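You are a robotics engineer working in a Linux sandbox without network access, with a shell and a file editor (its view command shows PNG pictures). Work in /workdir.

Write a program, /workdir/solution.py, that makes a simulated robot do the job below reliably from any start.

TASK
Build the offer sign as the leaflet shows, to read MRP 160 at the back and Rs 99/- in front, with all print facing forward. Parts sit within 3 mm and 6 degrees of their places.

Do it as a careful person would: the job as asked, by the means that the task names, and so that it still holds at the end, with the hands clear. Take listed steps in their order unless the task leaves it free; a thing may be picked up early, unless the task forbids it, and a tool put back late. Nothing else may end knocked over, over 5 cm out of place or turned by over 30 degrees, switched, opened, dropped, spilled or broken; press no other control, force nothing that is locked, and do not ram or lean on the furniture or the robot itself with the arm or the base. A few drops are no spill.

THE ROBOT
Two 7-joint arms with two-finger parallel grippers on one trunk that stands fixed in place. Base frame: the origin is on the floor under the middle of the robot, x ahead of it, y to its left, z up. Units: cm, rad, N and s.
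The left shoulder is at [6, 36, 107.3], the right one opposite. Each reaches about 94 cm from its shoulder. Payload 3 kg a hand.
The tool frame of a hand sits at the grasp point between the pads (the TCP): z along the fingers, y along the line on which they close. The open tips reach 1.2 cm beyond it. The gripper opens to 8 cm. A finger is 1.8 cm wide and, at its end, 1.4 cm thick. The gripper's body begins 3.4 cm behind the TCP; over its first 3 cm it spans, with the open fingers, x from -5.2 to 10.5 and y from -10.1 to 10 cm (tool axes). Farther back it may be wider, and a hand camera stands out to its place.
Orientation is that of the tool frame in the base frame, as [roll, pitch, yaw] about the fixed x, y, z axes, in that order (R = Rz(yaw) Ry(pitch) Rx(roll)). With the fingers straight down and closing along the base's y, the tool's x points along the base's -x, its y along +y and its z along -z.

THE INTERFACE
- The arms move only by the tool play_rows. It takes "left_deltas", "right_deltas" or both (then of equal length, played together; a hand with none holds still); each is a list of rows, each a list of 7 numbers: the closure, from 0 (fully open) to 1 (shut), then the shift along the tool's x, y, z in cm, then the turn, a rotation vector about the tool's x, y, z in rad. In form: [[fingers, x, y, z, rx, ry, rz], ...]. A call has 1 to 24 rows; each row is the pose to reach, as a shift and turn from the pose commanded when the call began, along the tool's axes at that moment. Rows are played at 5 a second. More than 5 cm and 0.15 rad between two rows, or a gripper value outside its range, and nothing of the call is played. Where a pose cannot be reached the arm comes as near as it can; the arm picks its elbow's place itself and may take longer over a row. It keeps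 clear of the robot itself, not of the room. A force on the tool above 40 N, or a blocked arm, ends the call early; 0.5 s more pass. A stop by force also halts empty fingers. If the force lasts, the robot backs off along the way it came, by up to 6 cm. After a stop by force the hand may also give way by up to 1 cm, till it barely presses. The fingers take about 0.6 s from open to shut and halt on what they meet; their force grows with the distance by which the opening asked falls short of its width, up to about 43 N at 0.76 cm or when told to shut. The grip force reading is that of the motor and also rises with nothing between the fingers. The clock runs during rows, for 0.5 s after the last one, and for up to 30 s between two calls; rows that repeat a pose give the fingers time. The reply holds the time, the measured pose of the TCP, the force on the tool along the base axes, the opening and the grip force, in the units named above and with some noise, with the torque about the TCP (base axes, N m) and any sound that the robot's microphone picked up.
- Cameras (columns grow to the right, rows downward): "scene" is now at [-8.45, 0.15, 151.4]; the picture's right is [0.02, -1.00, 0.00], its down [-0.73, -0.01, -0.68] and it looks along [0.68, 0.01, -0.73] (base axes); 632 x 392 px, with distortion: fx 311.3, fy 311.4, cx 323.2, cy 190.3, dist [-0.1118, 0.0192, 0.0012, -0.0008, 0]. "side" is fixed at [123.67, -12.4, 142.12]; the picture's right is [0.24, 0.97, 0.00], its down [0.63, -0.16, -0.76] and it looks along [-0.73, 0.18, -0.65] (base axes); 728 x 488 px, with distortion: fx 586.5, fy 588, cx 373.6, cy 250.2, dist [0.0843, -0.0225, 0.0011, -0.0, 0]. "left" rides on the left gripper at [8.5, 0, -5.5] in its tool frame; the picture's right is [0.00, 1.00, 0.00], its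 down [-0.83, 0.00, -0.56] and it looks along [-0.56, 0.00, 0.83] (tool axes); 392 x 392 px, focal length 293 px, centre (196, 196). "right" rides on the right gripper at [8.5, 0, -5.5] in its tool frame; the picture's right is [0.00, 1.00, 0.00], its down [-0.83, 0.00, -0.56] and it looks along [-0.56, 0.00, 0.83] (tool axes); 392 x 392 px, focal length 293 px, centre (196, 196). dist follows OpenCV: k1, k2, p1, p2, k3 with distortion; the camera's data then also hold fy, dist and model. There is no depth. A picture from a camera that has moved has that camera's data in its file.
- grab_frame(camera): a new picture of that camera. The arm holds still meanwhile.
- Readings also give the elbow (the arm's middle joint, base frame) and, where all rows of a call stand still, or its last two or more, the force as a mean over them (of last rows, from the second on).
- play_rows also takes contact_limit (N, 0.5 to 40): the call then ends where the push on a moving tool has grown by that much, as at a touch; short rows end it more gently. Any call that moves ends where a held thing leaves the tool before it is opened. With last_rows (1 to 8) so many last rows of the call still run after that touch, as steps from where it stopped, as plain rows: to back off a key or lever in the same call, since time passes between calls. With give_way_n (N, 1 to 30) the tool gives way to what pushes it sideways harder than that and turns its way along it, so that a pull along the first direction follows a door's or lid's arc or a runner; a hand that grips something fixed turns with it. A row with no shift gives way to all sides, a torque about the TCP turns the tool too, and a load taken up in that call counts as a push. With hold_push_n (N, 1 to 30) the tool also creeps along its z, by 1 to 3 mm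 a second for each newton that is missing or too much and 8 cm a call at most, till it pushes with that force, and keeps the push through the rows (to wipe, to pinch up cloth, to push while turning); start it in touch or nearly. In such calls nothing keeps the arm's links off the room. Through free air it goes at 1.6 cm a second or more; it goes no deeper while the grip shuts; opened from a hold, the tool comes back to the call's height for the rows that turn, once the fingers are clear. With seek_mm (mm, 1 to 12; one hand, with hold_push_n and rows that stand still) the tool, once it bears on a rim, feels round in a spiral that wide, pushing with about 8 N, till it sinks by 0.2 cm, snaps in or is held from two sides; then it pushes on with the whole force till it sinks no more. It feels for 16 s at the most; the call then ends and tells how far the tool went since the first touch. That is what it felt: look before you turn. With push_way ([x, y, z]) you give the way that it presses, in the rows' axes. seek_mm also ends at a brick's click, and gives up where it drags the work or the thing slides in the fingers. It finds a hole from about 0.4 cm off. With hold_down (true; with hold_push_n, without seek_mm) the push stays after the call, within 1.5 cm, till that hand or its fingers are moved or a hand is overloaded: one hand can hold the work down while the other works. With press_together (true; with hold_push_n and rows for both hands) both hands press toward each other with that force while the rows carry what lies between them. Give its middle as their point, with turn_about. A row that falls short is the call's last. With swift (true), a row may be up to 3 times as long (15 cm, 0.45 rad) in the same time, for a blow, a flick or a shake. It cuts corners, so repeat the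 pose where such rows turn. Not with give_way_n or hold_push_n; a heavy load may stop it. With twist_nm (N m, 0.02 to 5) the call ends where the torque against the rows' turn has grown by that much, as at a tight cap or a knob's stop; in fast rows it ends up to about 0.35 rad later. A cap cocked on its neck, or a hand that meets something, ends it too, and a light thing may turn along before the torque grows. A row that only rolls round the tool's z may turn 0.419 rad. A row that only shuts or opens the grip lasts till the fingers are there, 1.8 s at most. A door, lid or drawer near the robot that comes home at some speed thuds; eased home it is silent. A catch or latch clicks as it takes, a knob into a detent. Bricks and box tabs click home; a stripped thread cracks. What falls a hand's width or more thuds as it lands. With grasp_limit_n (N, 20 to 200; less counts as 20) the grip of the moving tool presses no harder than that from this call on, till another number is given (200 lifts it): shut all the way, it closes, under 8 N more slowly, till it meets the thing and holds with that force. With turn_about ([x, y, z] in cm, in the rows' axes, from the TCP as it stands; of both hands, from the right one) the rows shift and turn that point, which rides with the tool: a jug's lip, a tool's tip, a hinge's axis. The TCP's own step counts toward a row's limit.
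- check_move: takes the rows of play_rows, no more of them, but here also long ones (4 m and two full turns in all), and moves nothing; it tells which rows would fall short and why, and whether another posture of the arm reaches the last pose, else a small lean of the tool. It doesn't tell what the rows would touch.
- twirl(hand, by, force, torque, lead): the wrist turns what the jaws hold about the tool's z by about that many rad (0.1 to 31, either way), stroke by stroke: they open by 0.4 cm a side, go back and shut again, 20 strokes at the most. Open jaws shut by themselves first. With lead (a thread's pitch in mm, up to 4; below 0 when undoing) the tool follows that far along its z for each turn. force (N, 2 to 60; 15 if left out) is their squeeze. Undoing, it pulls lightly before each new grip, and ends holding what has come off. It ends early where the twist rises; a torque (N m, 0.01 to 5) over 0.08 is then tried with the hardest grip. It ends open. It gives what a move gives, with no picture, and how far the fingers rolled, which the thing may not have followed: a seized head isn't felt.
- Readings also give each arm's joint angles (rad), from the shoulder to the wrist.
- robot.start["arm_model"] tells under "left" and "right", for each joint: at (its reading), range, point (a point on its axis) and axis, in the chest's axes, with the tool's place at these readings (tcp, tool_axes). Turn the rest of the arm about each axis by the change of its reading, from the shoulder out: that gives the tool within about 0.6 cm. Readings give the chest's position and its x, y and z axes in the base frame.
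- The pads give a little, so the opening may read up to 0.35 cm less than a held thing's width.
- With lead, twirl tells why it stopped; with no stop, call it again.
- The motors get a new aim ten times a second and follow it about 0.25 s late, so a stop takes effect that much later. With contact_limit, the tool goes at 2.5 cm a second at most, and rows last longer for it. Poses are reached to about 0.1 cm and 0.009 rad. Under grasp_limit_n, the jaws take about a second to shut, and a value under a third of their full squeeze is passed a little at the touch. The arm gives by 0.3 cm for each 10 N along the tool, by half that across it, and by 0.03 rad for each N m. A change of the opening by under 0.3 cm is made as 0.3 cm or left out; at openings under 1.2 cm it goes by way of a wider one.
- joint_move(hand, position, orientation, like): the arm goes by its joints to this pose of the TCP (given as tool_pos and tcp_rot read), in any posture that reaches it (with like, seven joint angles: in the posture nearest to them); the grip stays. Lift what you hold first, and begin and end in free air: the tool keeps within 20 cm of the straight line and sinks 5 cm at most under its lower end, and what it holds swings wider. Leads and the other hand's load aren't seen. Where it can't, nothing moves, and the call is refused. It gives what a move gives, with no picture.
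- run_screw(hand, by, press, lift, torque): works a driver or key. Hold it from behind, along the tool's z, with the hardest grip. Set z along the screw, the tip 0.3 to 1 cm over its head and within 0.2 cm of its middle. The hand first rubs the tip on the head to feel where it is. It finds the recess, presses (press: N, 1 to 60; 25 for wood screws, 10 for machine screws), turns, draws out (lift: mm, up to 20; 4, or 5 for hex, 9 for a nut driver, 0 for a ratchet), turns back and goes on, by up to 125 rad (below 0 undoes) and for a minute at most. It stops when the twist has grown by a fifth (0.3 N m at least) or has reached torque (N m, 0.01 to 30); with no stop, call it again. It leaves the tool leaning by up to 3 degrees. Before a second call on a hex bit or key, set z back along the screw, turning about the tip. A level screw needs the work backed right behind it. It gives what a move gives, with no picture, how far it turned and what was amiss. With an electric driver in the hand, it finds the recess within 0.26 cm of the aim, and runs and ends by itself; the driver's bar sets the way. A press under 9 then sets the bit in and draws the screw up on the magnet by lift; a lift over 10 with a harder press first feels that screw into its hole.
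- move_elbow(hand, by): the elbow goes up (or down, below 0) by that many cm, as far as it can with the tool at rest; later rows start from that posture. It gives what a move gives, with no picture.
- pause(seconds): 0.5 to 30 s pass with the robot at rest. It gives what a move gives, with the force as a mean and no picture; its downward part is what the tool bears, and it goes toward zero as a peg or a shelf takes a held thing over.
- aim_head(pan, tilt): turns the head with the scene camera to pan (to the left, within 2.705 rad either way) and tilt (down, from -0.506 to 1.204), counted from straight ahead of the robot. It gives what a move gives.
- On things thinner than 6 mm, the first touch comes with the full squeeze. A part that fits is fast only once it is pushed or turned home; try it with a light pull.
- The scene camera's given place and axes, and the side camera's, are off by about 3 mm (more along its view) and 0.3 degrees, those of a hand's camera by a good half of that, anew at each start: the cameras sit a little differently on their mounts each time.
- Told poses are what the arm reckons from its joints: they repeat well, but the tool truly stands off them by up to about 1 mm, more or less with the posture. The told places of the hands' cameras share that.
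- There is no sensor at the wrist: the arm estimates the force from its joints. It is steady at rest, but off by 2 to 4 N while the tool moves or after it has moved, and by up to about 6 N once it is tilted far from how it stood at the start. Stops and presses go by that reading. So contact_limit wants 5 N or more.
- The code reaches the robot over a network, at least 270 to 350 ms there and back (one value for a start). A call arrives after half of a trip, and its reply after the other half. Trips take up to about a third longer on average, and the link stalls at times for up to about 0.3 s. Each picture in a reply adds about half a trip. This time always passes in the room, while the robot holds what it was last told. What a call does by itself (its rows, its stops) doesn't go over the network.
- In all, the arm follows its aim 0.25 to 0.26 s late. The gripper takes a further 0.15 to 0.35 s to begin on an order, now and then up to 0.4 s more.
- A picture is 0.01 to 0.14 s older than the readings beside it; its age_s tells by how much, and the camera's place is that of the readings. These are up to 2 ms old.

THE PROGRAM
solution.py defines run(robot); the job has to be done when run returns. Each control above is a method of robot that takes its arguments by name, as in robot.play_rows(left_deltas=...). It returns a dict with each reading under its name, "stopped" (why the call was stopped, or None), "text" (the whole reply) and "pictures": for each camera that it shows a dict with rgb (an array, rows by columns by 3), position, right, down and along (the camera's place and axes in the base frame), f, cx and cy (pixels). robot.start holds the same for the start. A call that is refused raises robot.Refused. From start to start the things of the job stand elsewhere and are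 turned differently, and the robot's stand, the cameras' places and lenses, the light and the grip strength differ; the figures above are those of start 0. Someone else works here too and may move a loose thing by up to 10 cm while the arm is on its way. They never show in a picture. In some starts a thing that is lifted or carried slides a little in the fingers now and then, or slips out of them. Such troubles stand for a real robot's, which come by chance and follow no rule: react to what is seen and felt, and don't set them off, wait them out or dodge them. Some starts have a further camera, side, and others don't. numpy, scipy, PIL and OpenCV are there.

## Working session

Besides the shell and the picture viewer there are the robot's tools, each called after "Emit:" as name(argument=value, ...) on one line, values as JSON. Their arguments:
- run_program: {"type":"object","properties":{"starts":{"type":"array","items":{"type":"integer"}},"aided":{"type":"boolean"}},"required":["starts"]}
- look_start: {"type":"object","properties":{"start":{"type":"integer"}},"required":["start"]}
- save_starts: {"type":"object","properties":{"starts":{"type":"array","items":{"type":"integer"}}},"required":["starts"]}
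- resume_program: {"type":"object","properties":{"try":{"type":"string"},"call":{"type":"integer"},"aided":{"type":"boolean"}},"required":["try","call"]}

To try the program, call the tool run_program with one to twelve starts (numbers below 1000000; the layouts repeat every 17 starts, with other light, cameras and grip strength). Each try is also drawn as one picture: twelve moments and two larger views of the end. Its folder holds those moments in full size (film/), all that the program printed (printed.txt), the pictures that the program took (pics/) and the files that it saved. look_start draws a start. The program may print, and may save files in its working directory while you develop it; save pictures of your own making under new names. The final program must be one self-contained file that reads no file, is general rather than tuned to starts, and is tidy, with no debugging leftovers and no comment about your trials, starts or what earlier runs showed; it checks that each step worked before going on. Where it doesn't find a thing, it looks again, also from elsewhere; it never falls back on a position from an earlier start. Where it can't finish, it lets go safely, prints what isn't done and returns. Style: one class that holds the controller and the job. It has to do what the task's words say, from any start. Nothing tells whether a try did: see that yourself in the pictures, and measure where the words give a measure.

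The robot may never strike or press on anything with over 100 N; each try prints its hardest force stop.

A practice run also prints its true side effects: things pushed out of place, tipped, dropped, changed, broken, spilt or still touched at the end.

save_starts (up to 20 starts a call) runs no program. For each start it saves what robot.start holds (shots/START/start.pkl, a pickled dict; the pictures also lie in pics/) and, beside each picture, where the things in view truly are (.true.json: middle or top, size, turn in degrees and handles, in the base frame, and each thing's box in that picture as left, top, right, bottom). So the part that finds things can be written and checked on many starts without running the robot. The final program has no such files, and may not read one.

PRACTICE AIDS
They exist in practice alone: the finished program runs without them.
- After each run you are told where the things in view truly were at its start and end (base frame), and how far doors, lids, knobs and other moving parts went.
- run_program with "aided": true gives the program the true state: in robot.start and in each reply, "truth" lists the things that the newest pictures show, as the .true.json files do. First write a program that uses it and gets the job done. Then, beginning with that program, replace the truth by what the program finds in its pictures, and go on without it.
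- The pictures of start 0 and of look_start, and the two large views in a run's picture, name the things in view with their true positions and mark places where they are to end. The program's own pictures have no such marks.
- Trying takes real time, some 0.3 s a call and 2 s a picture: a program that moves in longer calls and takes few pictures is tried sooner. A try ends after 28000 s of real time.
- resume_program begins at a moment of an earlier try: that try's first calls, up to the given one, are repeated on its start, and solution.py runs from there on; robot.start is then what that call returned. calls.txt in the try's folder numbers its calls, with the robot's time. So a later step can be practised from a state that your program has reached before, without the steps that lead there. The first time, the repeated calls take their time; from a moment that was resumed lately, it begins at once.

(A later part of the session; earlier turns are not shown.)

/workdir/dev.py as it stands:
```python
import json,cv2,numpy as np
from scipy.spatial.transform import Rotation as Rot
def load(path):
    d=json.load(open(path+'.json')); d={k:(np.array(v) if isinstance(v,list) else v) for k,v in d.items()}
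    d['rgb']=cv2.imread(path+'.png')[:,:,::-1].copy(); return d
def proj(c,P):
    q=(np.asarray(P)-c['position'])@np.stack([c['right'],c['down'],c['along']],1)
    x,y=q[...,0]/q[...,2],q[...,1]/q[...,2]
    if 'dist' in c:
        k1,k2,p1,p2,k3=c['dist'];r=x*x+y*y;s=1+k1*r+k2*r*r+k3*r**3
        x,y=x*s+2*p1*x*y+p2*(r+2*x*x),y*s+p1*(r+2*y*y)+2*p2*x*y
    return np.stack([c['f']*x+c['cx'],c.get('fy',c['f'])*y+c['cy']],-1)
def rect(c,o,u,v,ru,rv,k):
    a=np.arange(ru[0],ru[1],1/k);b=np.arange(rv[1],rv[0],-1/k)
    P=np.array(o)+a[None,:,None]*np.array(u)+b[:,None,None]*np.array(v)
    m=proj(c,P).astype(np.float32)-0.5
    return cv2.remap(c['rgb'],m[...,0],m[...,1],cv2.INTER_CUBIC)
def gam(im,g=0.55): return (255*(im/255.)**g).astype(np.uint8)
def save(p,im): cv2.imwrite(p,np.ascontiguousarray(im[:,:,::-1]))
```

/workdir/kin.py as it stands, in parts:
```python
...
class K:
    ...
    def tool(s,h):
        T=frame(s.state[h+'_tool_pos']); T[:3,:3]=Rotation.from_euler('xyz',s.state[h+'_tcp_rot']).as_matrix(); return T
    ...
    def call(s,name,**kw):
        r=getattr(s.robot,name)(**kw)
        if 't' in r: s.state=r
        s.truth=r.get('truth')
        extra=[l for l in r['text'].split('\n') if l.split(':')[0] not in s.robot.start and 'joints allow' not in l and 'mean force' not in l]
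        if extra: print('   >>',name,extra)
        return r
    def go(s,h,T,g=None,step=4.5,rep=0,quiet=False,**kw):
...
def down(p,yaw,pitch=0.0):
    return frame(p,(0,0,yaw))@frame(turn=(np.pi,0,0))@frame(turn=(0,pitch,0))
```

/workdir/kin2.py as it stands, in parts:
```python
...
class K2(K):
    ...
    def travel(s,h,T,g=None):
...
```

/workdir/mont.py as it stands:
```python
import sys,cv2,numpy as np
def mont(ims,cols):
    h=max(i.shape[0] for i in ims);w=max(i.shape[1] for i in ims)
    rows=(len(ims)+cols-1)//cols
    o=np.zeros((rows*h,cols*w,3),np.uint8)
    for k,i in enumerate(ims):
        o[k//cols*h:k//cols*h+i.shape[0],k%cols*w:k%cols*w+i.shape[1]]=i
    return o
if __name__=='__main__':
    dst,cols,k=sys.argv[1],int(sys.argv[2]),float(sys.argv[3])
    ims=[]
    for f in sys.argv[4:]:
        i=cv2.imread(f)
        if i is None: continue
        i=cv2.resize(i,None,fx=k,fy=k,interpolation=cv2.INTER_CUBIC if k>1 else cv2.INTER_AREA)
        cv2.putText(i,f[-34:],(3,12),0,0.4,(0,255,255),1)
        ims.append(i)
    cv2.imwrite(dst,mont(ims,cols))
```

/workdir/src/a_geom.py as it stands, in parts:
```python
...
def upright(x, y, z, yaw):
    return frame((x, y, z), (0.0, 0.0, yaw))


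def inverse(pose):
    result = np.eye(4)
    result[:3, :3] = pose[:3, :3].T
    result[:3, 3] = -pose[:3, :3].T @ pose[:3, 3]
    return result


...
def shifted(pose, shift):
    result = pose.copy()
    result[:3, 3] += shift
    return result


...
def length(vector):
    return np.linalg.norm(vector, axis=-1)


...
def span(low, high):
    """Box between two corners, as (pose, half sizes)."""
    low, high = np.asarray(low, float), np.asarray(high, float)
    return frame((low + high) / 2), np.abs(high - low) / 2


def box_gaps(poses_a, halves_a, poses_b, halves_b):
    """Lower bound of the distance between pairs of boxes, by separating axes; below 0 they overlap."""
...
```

View /workdir/v/a.png

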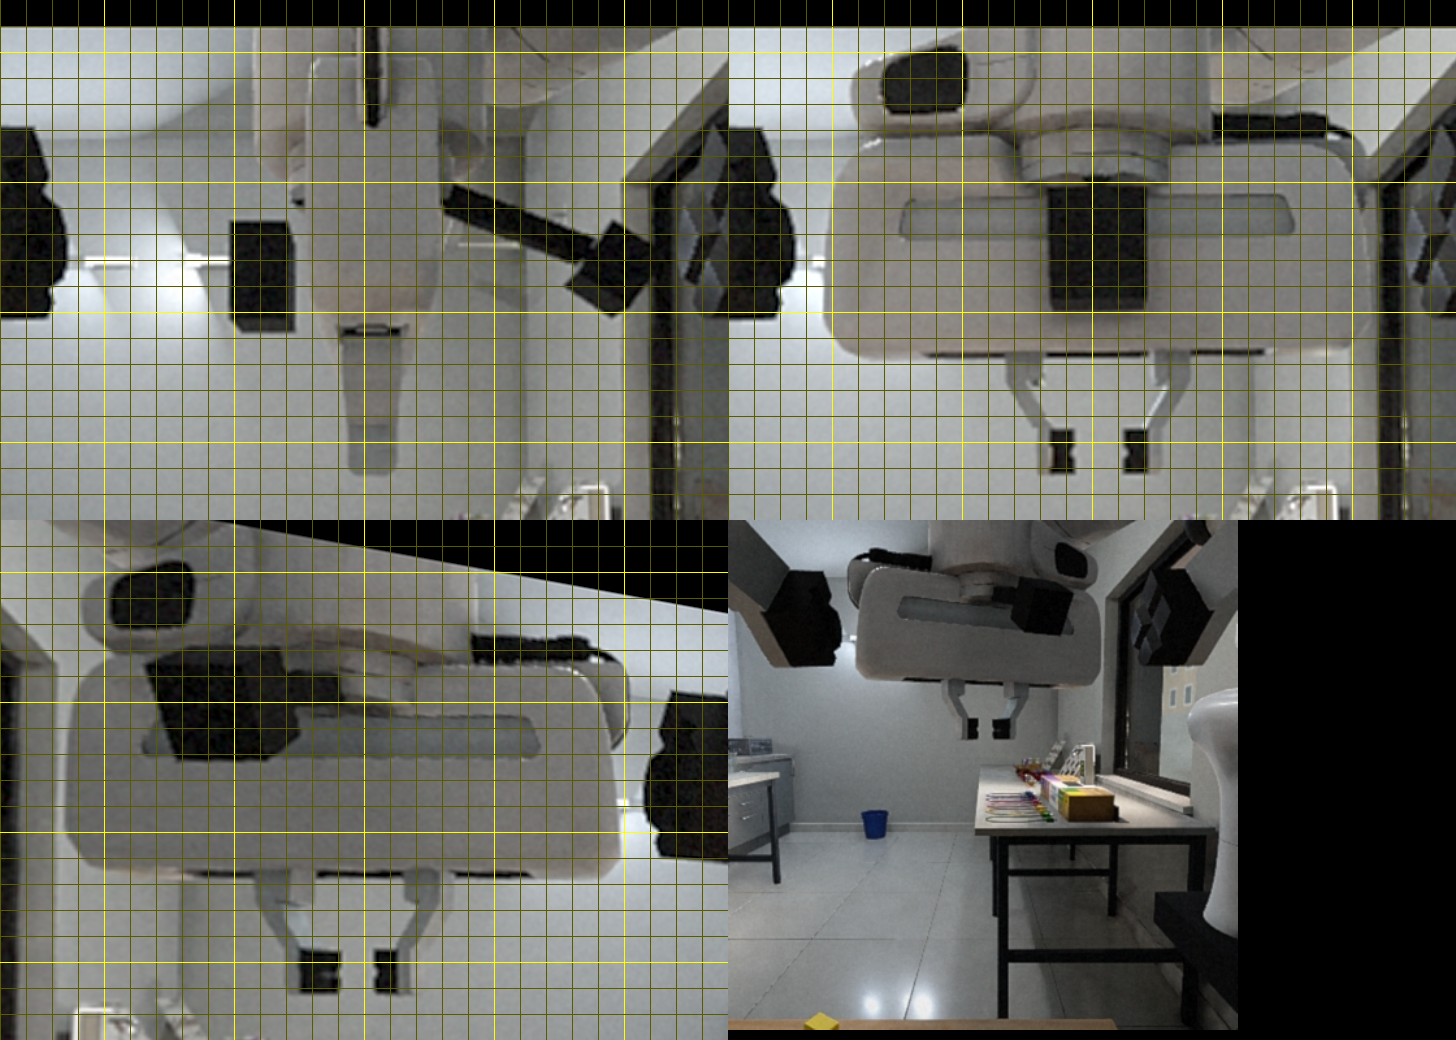

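View /workdir/v/b.png

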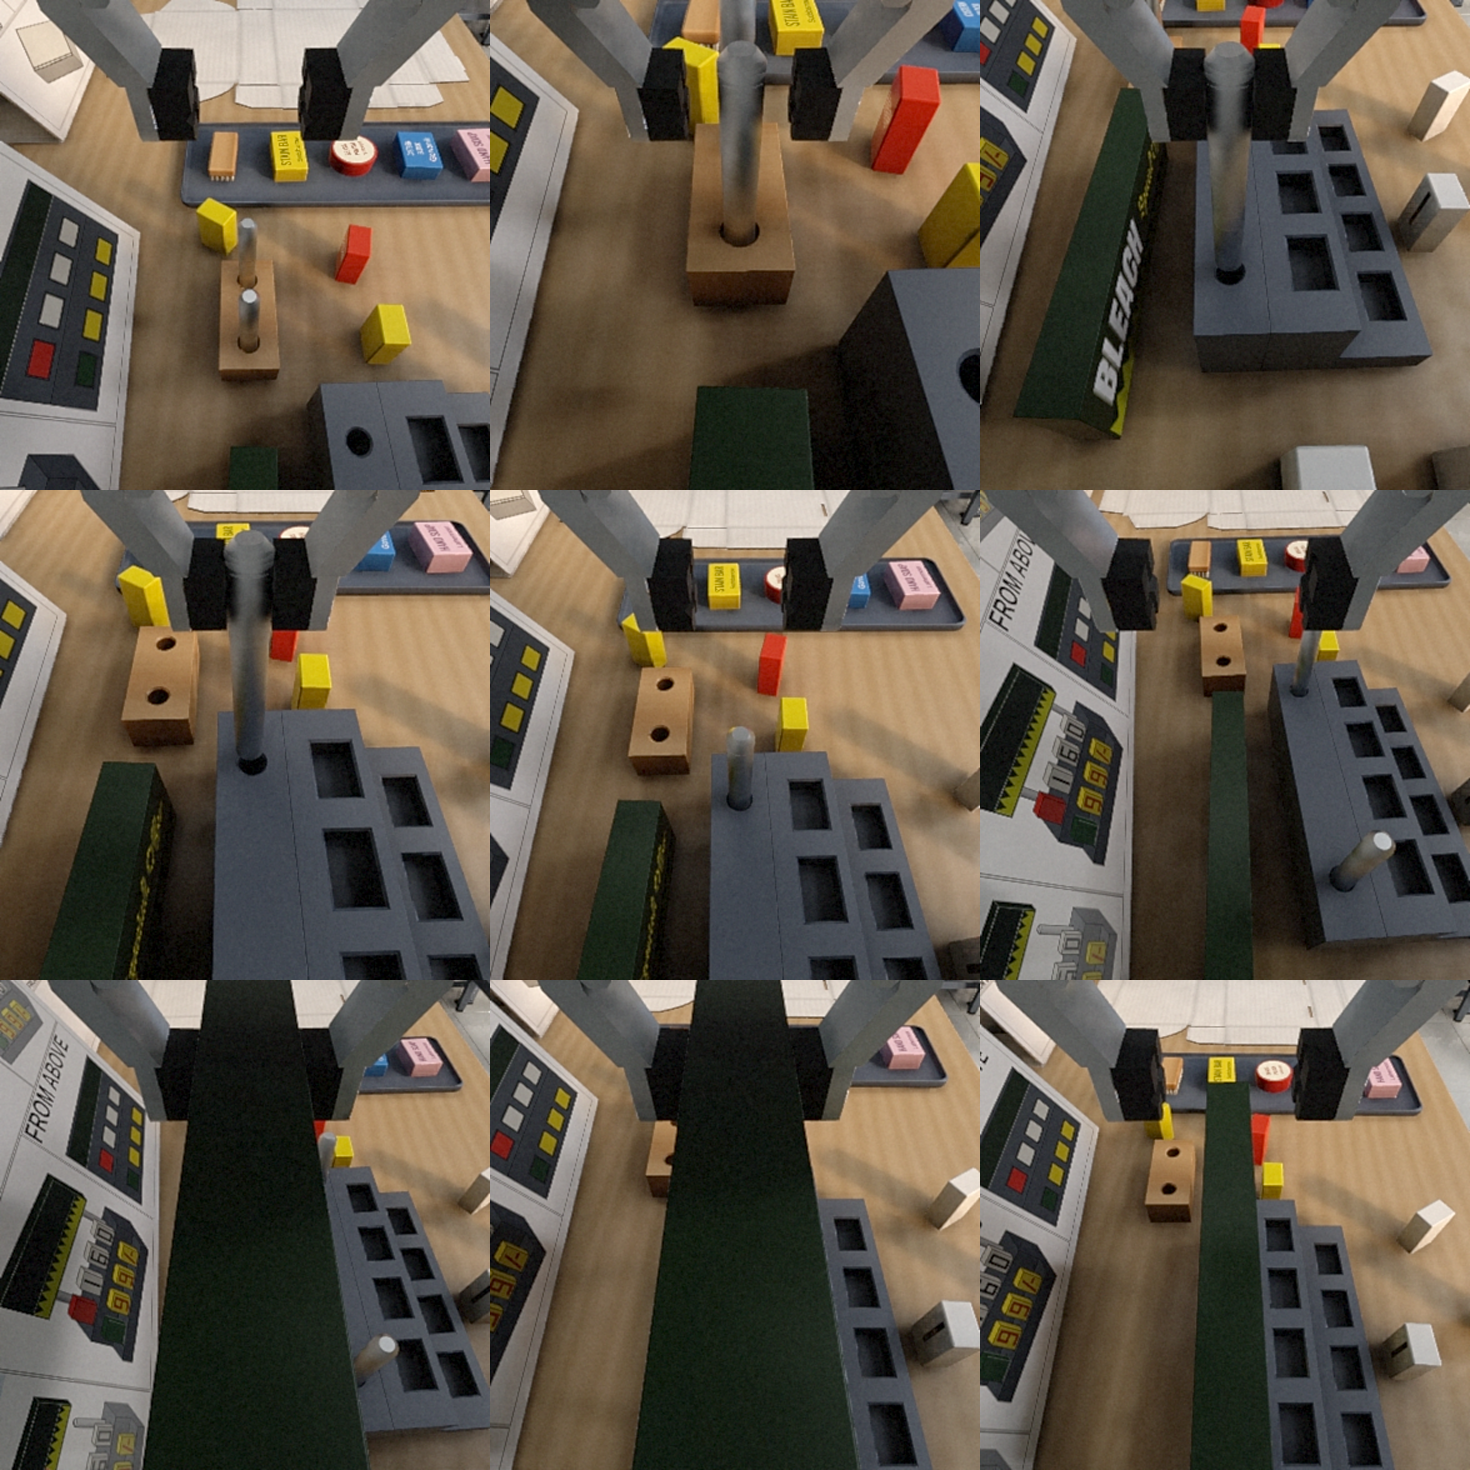

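```bash
cd /workdir; df -h . | tail -1
cat > solution.py <<'E'
import sys,pickle; sys.path.insert(0,'/workdir')
from kin2 import *
np.set_printoptions(suppress=True,linewidth=200)
def run(robot):
    k=K2(robot); d=np.radians; pi=np.pi; log=[]
    def snap(cam):
        r=robot.grab_frame(camera=cam); p=dict(r['pictures'][cam]); p['camera']=cam; p['truth']=r['truth']; p['state']={a:b for a,b in k.state.items() if a not in('pictures','truth','text')}; log.append(p)
    park={'left':down((30,36,118),pi),'right':down((30,-38,112),pi)}
    for h in HANDS:
        k.go(h,shifted(k.aim[h],(0,0,max(1,112-k.aim[h][2,3]))),quiet=True); k.travel(h,park[h],g=0.0)
    k.call('aim_head',pan=0.12,tilt=0.85); snap('scene')
    def view(h,x,y,az,el,z=110):
        T=down((0,0,0),d(az+180),d(el-55.8)); T[:3,3]=np.array([x,y,z])-T[:3,:3]@[8.5,0,-5.5]
        if k.travel(h,T): snap(h)
    view('right',36,-6,0,65); view('right',46,-20,90,65); view('right',72,-18,90,65); view('right',78,-8,180,65)
    k.travel('right',park['right'])
    view('left',56,10,0,65,112); view('left',46,24,-90,65,112); view('left',76,24,-90,65,112); view('left',80,14,180,65,112)
    pickle.dump(log,open('views.pkl','wb'))
E
```

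```text
/dev/vda        252G  1.5G   80G   2% /
```

Emit:
run_program(starts=[17,18], aided=true)

```text
start 17: the program ran to its end; ended at 45 s after 24 calls; force stops 0; side effects: none; picture: runs/007_start17/film.png
truly, at the start (base frame, cm): sign base middle [62.2, 2.1, 76.9], turned -57.0 degrees; red word block middle [83.9, -4.4, 76.3], turned -61.0 degrees; white one block middle [68.1, -12.4, 76.3], turned -22.0 degrees; white six block middle [76.9, 0.7, 76.3], turned 115.0 degrees; white zero block middle [48.1, 11.6, 76.3], turned 179.0 degrees; green word block middle [42.8, 10.4, 76.3], turned -35.0 degrees; yellow nine block middle [83.1, 3.2, 76.3], turned 120.0 degrees; yellow nine block middle [43.1, 2.1, 76.3], turned 148.0 degrees; yellow stroke block middle [69.2, 21.8, 76.3], turned 5.0 degrees; sign post middle [78.9, 15.8, 79.3], turned -110.0 degrees; sign post middle [83.4, 14.2, 79.3], turned -110.0 degrees; sign header middle [52.4, 21.6, 77.1], turned -5.0 degrees; sign leaflet middle [62.7, 36.5, 87.3], turned 2.0 degrees; white eight block middle [48.2, 1.5, 76.3], turned -4.0 degrees; post holder middle [81.1, 15.0, 75.5], turned 70.0 degrees; yellow five block middle [77.5, 8.5, 76.3], turned -2.0 degrees
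truly, at the end (base frame, cm): sign base middle [62.2, 2.1, 76.9], turned -57.0 degrees; red word block middle [83.9, -4.4, 76.3], turned -61.0 degrees; white one block middle [68.1, -12.4, 76.3], turned -22.0 degrees; white six block middle [76.9, 0.7, 76.3], turned 115.0 degrees; white zero block middle [48.1, 11.6, 76.3], turned 179.0 degrees; green word block middle [42.8, 10.4, 76.3], turned -35.0 degrees; yellow nine block middle [83.1, 3.2, 76.3], turned 120.0 degrees; yellow nine block middle [43.1, 2.1, 76.3], turned 148.0 degrees; yellow stroke block middle [69.2, 21.8, 76.3], turned 5.0 degrees; sign post middle [78.9, 15.8, 79.3], turned -110.0 degrees; sign post middle [83.4, 14.2, 79.3], turned -110.0 degrees; sign header middle [52.4, 21.6, 77.1], turned -5.0 degrees; yellow five block middle [77.5, 8.5, 76.3], turned -2.0 degrees; post holder middle [81.1, 15.0, 75.5], turned 70.0 degrees; sign leaflet middle [62.7, 36.5, 87.3], turned 2.0 degrees; stain bar middle [97.0, 13.8, 75.3], turned 2.0 degrees
left t 3.6 trav [ 30.  36. 118.] err [-0.04 -0.05 -0.03] [-0.001 -0.004 -0.   ] q [ 0.02 -1.05 -0.01  2.62 -0.01  1.57  0.02] ik [-0.   -1.04  0.    2.61  0.    1.57 -0.  ]
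right t 7.3 trav [ 30. -38. 112.] err [ 0.03  0.01 -0.06] [ 0.002 -0.002  0.002] q [ 0.08 -1.09 -0.12  2.78 -0.11  1.44  0.04] ik [-0.08 -1.08  0.    2.78 -0.    1.44 -0.08]
right t 12.3 trav [ 43.51  -6.   103.21] err [-0.01  0.1  -0.04] [-0.006  0.003  0.   ] q [ 0.35 -0.08  0.29  2.24  0.13  1.12  0.57] ik [ 0.64 -0.09  0.    2.25  0.11  1.11  0.59]
right t 16.1 trav [ 46.   -12.49 103.21] err [-0.05  0.06 -0.02] [-0.     0.006  0.001] q [ 0.38 -0.16  0.19  2.34 -0.12  1.05 -0.94] ik [ 0.58 -0.16  0.    2.34 -0.15  1.05 -0.91]
right t 18.9 trav [ 72.   -10.49 103.21] err [ 0.   -0.1  -0.08] [-0.     0.006 -0.001] q [ 0.31  0.59  0.13  1.32 -0.22  1.32 -1.08] ik [ 0.41  0.58  0.    1.32 -0.15  1.3  -1.12]
right t 22.8 trav [ 70.49  -8.   103.21] err [ 0.05  0.03 -0.02] [ 0.001 -0.     0.001] q [ 0.11  0.46  0.37  1.61 -0.28  0.97 -2.56] ik [ 0.42  0.43  0.    1.62 -0.08  0.95 -2.68]
right t 29.7 trav [ 30. -38. 112.] err [ 0.    0.   -0.09] [ 0.002 -0.005 -0.007] q [-0.4  -1.11  0.23  2.78  0.21  1.46 -0.31] ik [-0.08 -1.08  0.    2.78 -0.    1.44 -0.08]
left t 33.1 trav [ 63.51  10.   105.21] err [-0.   -0.01 -0.08] [0.006 0.001 0.001] q [ 0.21  0.37  0.23  1.6  -0.02  1.33  0.44] ik [0.41 0.36 0.   1.6  0.07 1.33 0.39]
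left t 36.9 trav [ 46.    16.49 105.21] err [-0.04  0.05 -0.  ] [ 0.001 -0.002 -0.004] q [ 0.21 -0.26  0.28  2.38 -0.08  1.08 -1.05] ik [ 0.5  -0.24  0.    2.38 -0.16  1.09 -0.99]
left t 39.9 trav [ 76.    16.49 105.21] err [ 0.04 -0.01  0.02] [-0.001  0.003  0.001] q [ 0.18  0.66  0.2   1.16 -0.28  1.39 -1.17] ik [ 0.31  0.65  0.    1.17 -0.16  1.37 -1.22]
left t 43.8 trav [ 72.49  14.   105.21] err [-0.03  0.03 -0.02] [ 0.002 -0.003 -0.002] q [-0.09  0.45  0.5   1.6  -0.32  1.   -2.64] ik [ 0.33  0.4   0.    1.61 -0.06  0.98 -2.78]

start 18: the program ran to its end; ended at 45 s after 24 calls; force stops 0; side effects: none; picture: runs/007_start18/film.png
truly, at the start (base frame, cm): sign base middle [50.2, 6.0, 76.9], turned -107.0 degrees; red word block middle [68.4, -4.6, 76.3], turned 8.0 degrees; white one block middle [62.4, -2.6, 76.3], turned -42.0 degrees; white six block middle [76.2, -15.7, 76.3], turned 146.0 degrees; white zero block middle [63.5, -9.1, 76.3], turned -80.0 degrees; green word block middle [54.1, -13.4, 76.3], turned -28.0 degrees; yellow nine block middle [43.2, -11.4, 76.3], turned -132.0 degrees; yellow nine block middle [32.4, -12.4, 76.3], turned 73.0 degrees; yellow stroke block middle [41.0, -16.9, 76.3], turned -19.0 degrees; sign post middle [64.4, 15.0, 79.3], turned -82.0 degrees; sign post middle [69.2, 15.6, 79.3], turned -82.0 degrees; sign header middle [34.6, 9.6, 77.1], turned 65.0 degrees; sign leaflet middle [52.9, 34.6, 87.3], turned 10.0 degrees; post holder middle [66.8, 15.3, 75.5], turned 98.0 degrees; white eight block middle [38.2, -3.5, 76.3], turned -4.0 degrees; yellow five block middle [67.5, 3.5, 76.3], turned -2.0 degrees
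truly, at the end (base frame, cm): sign base middle [50.2, 6.0, 76.9], turned -107.0 degrees; red word block middle [68.4, -4.6, 76.3], turned 8.0 degrees; white one block middle [62.4, -2.6, 76.3], turned -42.0 degrees; white six block middle [76.2, -15.7, 76.3], turned 146.0 degrees; white zero block middle [63.5, -9.1, 76.3], turned -80.0 degrees; green word block middle [54.1, -13.4, 76.3], turned -28.0 degrees; yellow nine block middle [43.2, -11.4, 76.3], turned -132.0 degrees; yellow nine block middle [32.4, -12.4, 76.3], turned 73.0 degrees; yellow stroke block middle [41.0, -16.9, 76.3], turned -19.0 degrees; sign post middle [64.4, 15.0, 79.3], turned -82.0 degrees; sign post middle [69.2, 15.6, 79.3], turned -82.0 degrees; sign header middle [34.6, 9.6, 77.1], turned 65.0 degrees; post holder middle [66.8, 15.3, 75.5], turned 98.0 degrees; yellow five block middle [67.5, 3.5, 76.3], turned -2.0 degrees; nail brush middle [87.0, 15.4, 75.3], turned -3.0 degrees; stain bar middle [87.0, 8.8, 75.3], turned 2.0 degrees
left t 3.5 trav [ 30.  36. 118.] err [-0.07 -0.02  0.01] [-0.001 -0.002  0.   ] q [ 0.12 -1.05 -0.07  2.61 -0.06  1.58  0.08] ik [-0.   -1.05  0.    2.61 -0.    1.57 -0.  ]
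right t 7.0 trav [ 30. -38. 112.] err [ 0.02  0.01 -0.02] [ 0.002 -0.002 -0.002] q [ 0.03 -1.08 -0.09  2.78 -0.07  1.44  0.  ] ik [-0.08 -1.08  0.    2.78  0.    1.44 -0.08]
right t 12.5 trav [ 43.51  -6.   103.21] err [-0.07  0.    0.02] [0.002 0.001 0.001] q [ 0.28 -0.09  0.35  2.25  0.14  1.11  0.56] ik [ 0.64 -0.09  0.    2.25  0.11  1.11  0.59]
right t 16.4 trav [ 46.   -12.49 103.21] err [-0.08 -0.    0.06] [-0.    -0.003  0.004] q [ 0.32 -0.16  0.25  2.34 -0.11  1.04 -0.95] ik [ 0.58 -0.16  0.    2.34 -0.15  1.05 -0.91]
right t 19.2 trav [ 72.   -10.49 103.21] err [-0.04  0.02 -0.03] [0.001 0.004 0.001] q [ 0.28  0.59  0.18  1.32 -0.25  1.32 -1.07] ik [ 0.41  0.58  0.    1.33 -0.15  1.3  -1.12]
right t 23.0 trav [ 70.49  -8.   103.21] err [-0.08  0.05  0.08] [-0.001 -0.001  0.005] q [ 0.04  0.47  0.46  1.61 -0.33  0.98 -2.54] ik [ 0.42  0.43  0.    1.62 -0.08  0.95 -2.68]
right t 30.0 trav [ 30. -38. 112.] err [-0.01 -0.05 -0.08] [-0.002 -0.003 -0.002] q [-0.48 -1.13  0.28  2.77  0.26  1.48 -0.38] ik [-0.08 -1.08  0.    2.78  0.    1.44 -0.08]
left t 33.5 trav [ 63.51  10.   105.21] err [-0.02 -0.04 -0.04] [ 0.004  0.    -0.001] q [0.3  0.36 0.13 1.6  0.02 1.33 0.42] ik [0.41 0.36 0.   1.61 0.07 1.33 0.39]
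left t 37.5 trav [ 46.    16.49 105.21] err [ 0.   -0.03 -0.04] [-0.004 -0.004  0.002] q [ 0.31 -0.25  0.19  2.38 -0.11  1.08 -1.03] ik [ 0.5  -0.24  0.    2.38 -0.16  1.09 -0.99]
left t 40.6 trav [ 76.    16.49 105.21] err [-0.04  0.03 -0.11] [-0.004  0.     0.005] q [ 0.23  0.64  0.12  1.18 -0.22  1.38 -1.19] ik [ 0.31  0.64  0.    1.18 -0.16  1.37 -1.22]
left t 44.6 trav [ 72.49  14.   105.21] err [-0.01  0.05 -0.  ] [-0.004 -0.    -0.001] q [-0.02  0.43  0.41  1.6  -0.26  1.   -2.66] ik [ 0.33  0.4   0.    1.61 -0.06  0.98 -2.78]
```

```bash
cd /workdir; ls runs; cat > sheet.py <<'E'
import sys,pickle
from dev import *
from mont import mont
L=pickle.load(open(sys.argv[1]+'/views.pkl','rb'))
idx=[int(a) for a in sys.argv[3:]] or range(len(L))
ims=[]
for i in idx:
    p=L[i]; im=p['rgb'][::-1,::-1] if p['camera'] in('left','right') else p['rgb']
    k=float(sys.argv[2]); im=cv2.resize(gam(im,0.8),None,fx=k,fy=k,interpolation=cv2.INTER_CUBIC)
    if p['camera']=='scene': im=im[:,int(100*k):int(492*k)].copy()
    cv2.putText(im,str(i),(3,14),0,0.5,(0,255,255),1); ims.append(im)
save('v/a.png',mont(ims,max(1,min(len(ims),int(1600/ims[0].shape[1]),int(np.ceil(np.sqrt(len(ims))))+1))))
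E
python3 sheet.py runs/008_start18 1.1
```

```text
002_start1
003_start2
004_start2
005_start2
006_start2
007_start17
007_start18Traceback (most recent call last):
  File "/workdir/sheet.py", line 4, in <module>
    L=pickle.load(open(sys.argv[1]+'/views.pkl','rb'))
                  ~~~~^^^^^^^^^^^^^^^^^^^^^^^^^^^^^^^
FileNotFoundError: [Errno 2] No such file or directory: 'runs/008_start18/views.pkl'
```

View /workdir/v/a.png

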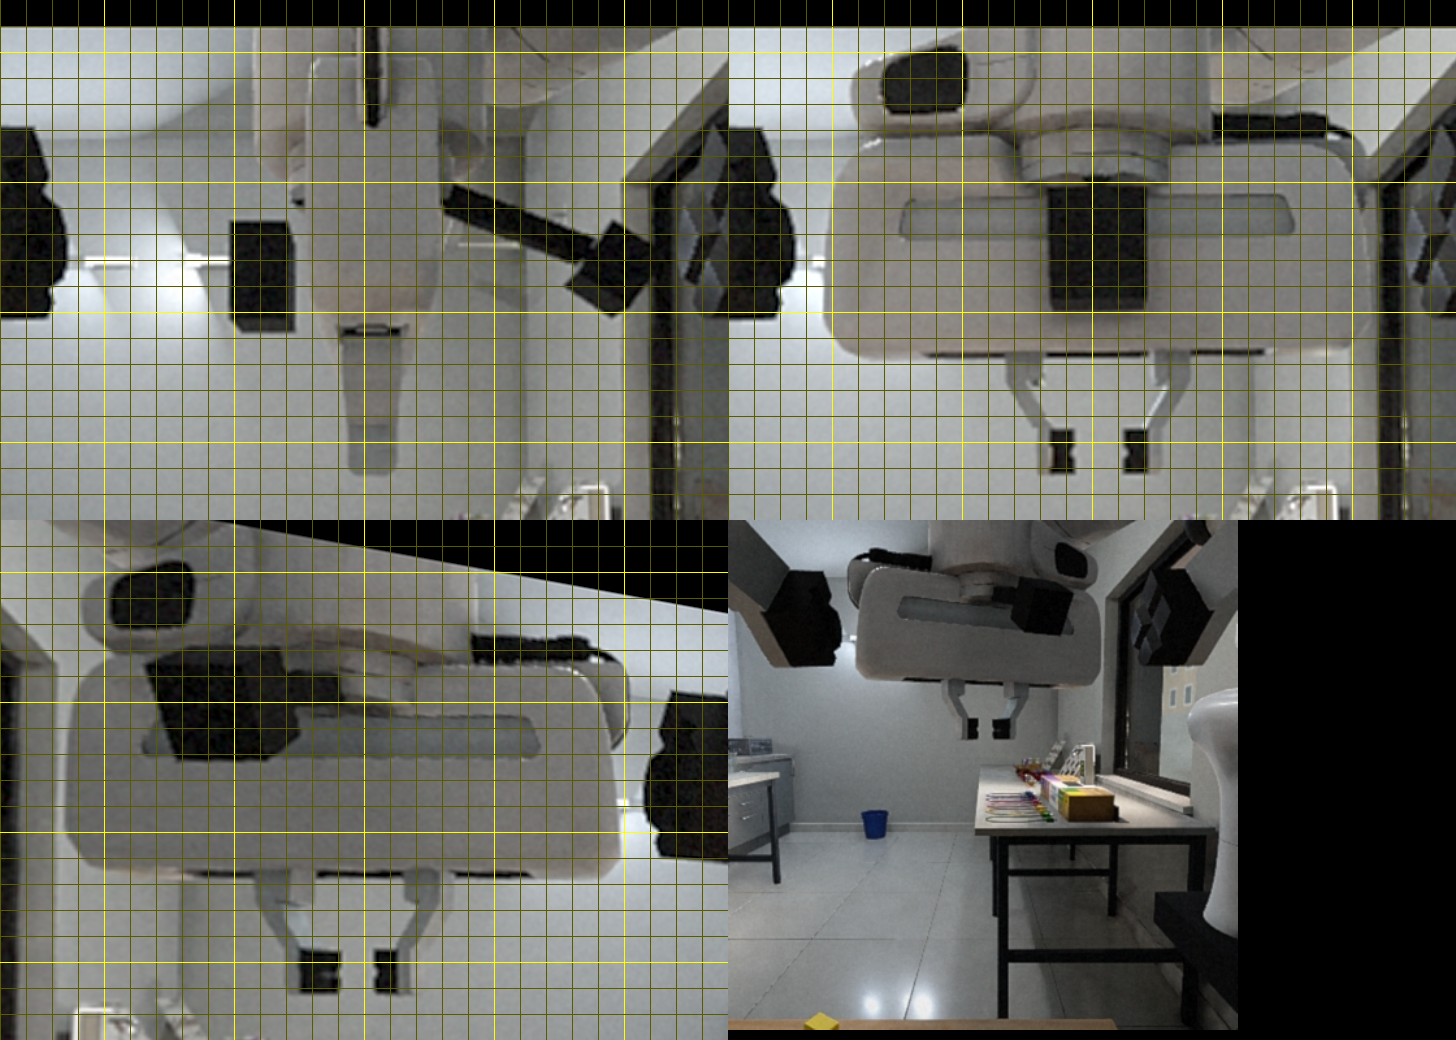

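```bash
cd /workdir; python3 sheet.py runs/007_start18 1.0; sed -i "s/^def run(robot):/def run(robot):\n    sys.stdout=open('log.txt','w')/" solution.py
```

```text
(no output)
```

View /workdir/v/a.png

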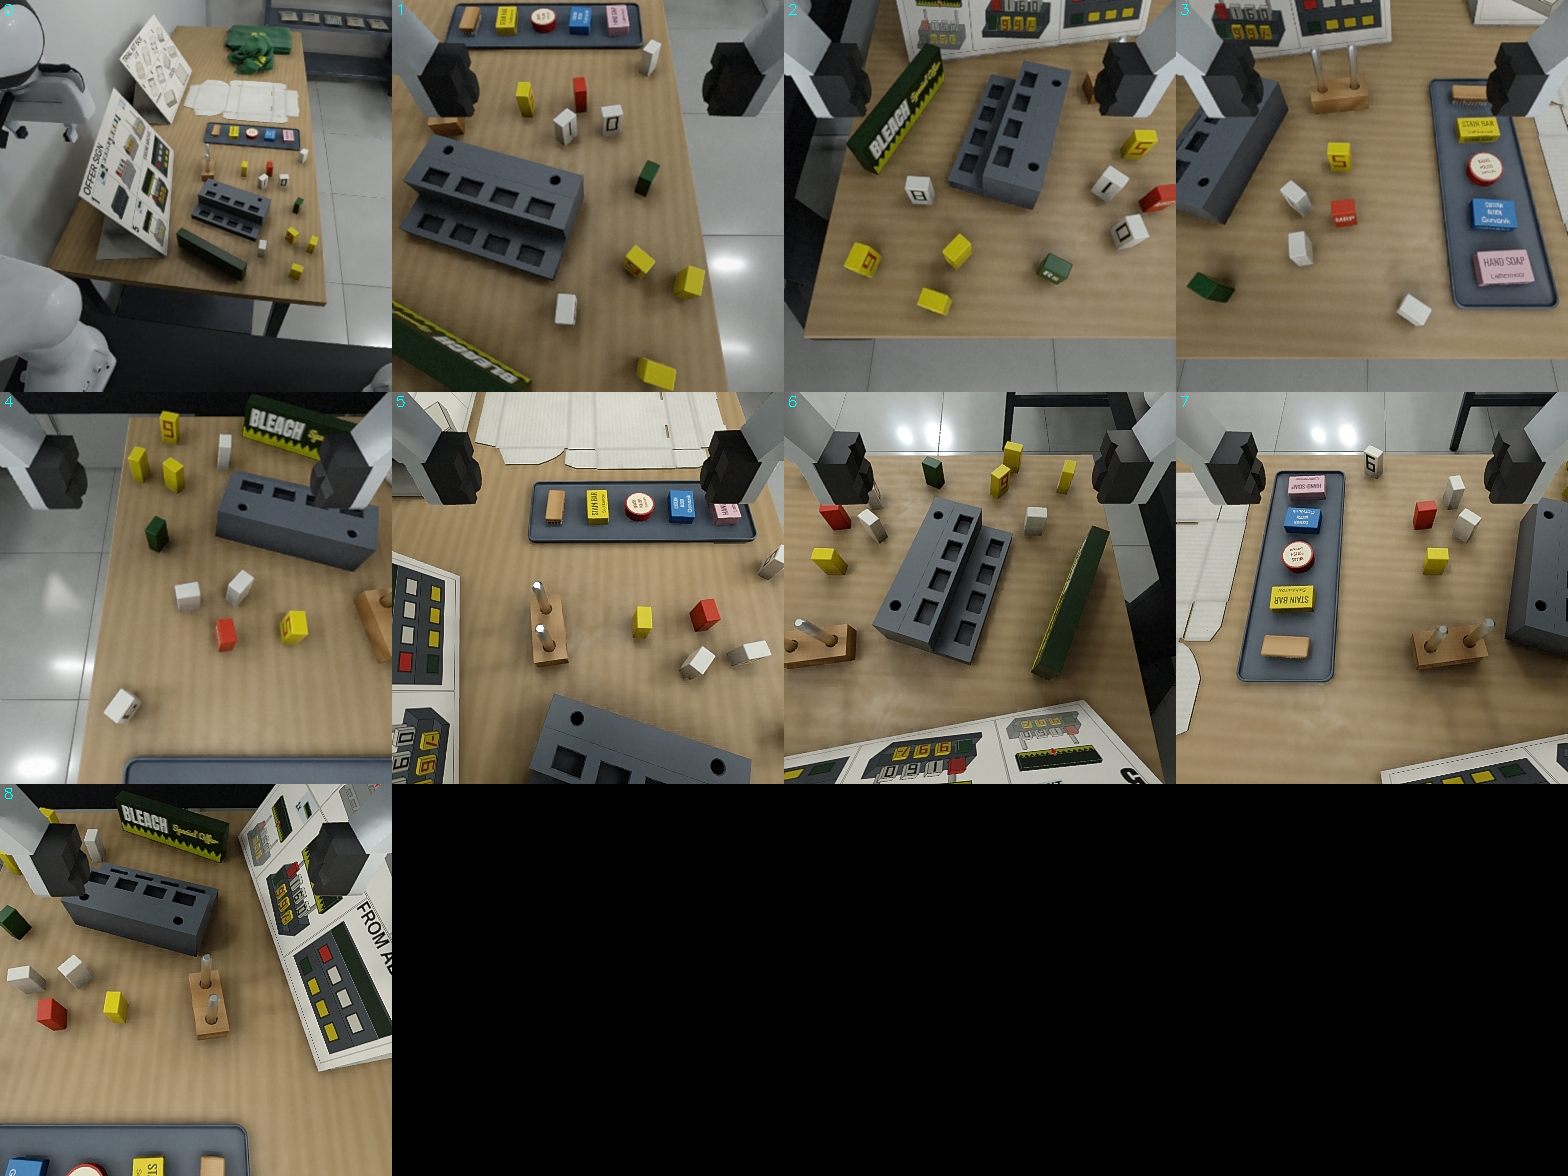

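```bash
cd /workdir; python3 - <<'E'
s=open('solution.py').read()
s=s.replace("    pickle.dump(log,open('views.pkl','wb'))\n","""    k.travel('left',park['left'])
    R='right'
    def pose(t): return upright(*t['centre'],d(t['yaw']))
    world={}
    for p in log:
        for t in p['truth']: world[(t['name'],round(t['centre'][0]/2),round(t['centre'][1]/2))]=t
    world=list(world.values())
    def now(t):
        c=[u for u in k.truth if u['name']==t['name']]
        return min(c,key=lambda u:length(np.array(u['centre'])-t['centre'])) if c else t
    def rel(tag,t):
        u=now(t); D=inverse(k.tool(R))@pose(u); print('REL',tag,u['name'],u['centre'],u['yaw'],u['tilt'],'in tool',D[:3,3].round(2),'open',k.state['right_opening'],k.state['right_grasp_force']); return u
    def free(t):
        T=pose(t); y=d(t['yaw']); y=y if np.cos(y-pi-0.6)>0 else y+pi
        G=down((*t['centre'][:2],78.0),y)
        if not k.ik(R,[G,shifted(G,(0,0,14))])[1].all() or t['centre'][1]>8: return None
        for u in world:
            if u['name']==t['name'] and length(np.array(u['centre'])-t['centre'])<2 or 'leaflet' in u['name']: continue
            for lo,hi in(((-1.1,-4.3,-3.4),(1.1,4.3,1.2)),((-5.2,-10.1,-12),(10.7,10.1,-3.4))):
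                P,H=span(lo,hi)
                if box_gaps((G@P)[None],H[None],pose(u)[None],np.array(u['size'])[None]/2)[0]<0.4: return None
        return G
    done=[]
    for t in world:
        if 'block' not in t['name'] or 'eight' in t['name'] or 'five' in t['name'] or t['name'] in done or len(done)>=3: continue
        G=free(t)
        if G is None: continue
        done.append(t['name'])
        k.travel(R,shifted(G,(0,0,13)),g=0.6); snap(R); k.call('pause',seconds=0.5); u=rel('hover',t)
        if length(np.array(u['centre'])-t['centre'])>0.3: print('MOVED at hover',t,u); continue
        k.go(R,shifted(G,(0,0,5)),step=2.5,quiet=True); u=rel('near',t)
        if length(np.array(u['centre'])-t['centre'])>0.3: print('MOVED near',t,u); k.go(R,shifted(G,(0,0,13))); continue
        k.go(R,G,step=2.5,quiet=True); u=rel('down',t)
        if length(np.array(u['centre'])-t['centre'])>0.3: print('MOVED down',t,u); k.go(R,shifted(G,(0,0,13))); continue
        k.go(R,G,g=1.0,rep=1,quiet=True); rel('shut',t)
        k.go(R,shifted(G,(0,0,13)),step=2.5,quiet=True); rel('lift',t); snap(R)
        b=[w for w in world if w['name']=='sign base'][0]
        k.travel(R,down((*b['centre'][:2],91),pi)); snap(R); k.call('pause',seconds=0.5); rel('carry',{**t,'centre':k.tool(R)[:3,3]})
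        k.travel(R,shifted(G,(0,0,13))); rel('back',t)
        k.go(R,shifted(G,(0,0,1.5)),step=2.5,quiet=True); k.go(R,G,step=0.5,contact_limit=8,quiet=True); k.go(R,k.aim[R],g=0.6,rep=1,quiet=True); k.go(R,shifted(G,(0,0,13)),step=2.5,quiet=True); rel('left',t)
    pickle.dump(log,open('views.pkl','wb'))
""")
open('solution.py','w').write(s)
E
```

```text
(no output)
```

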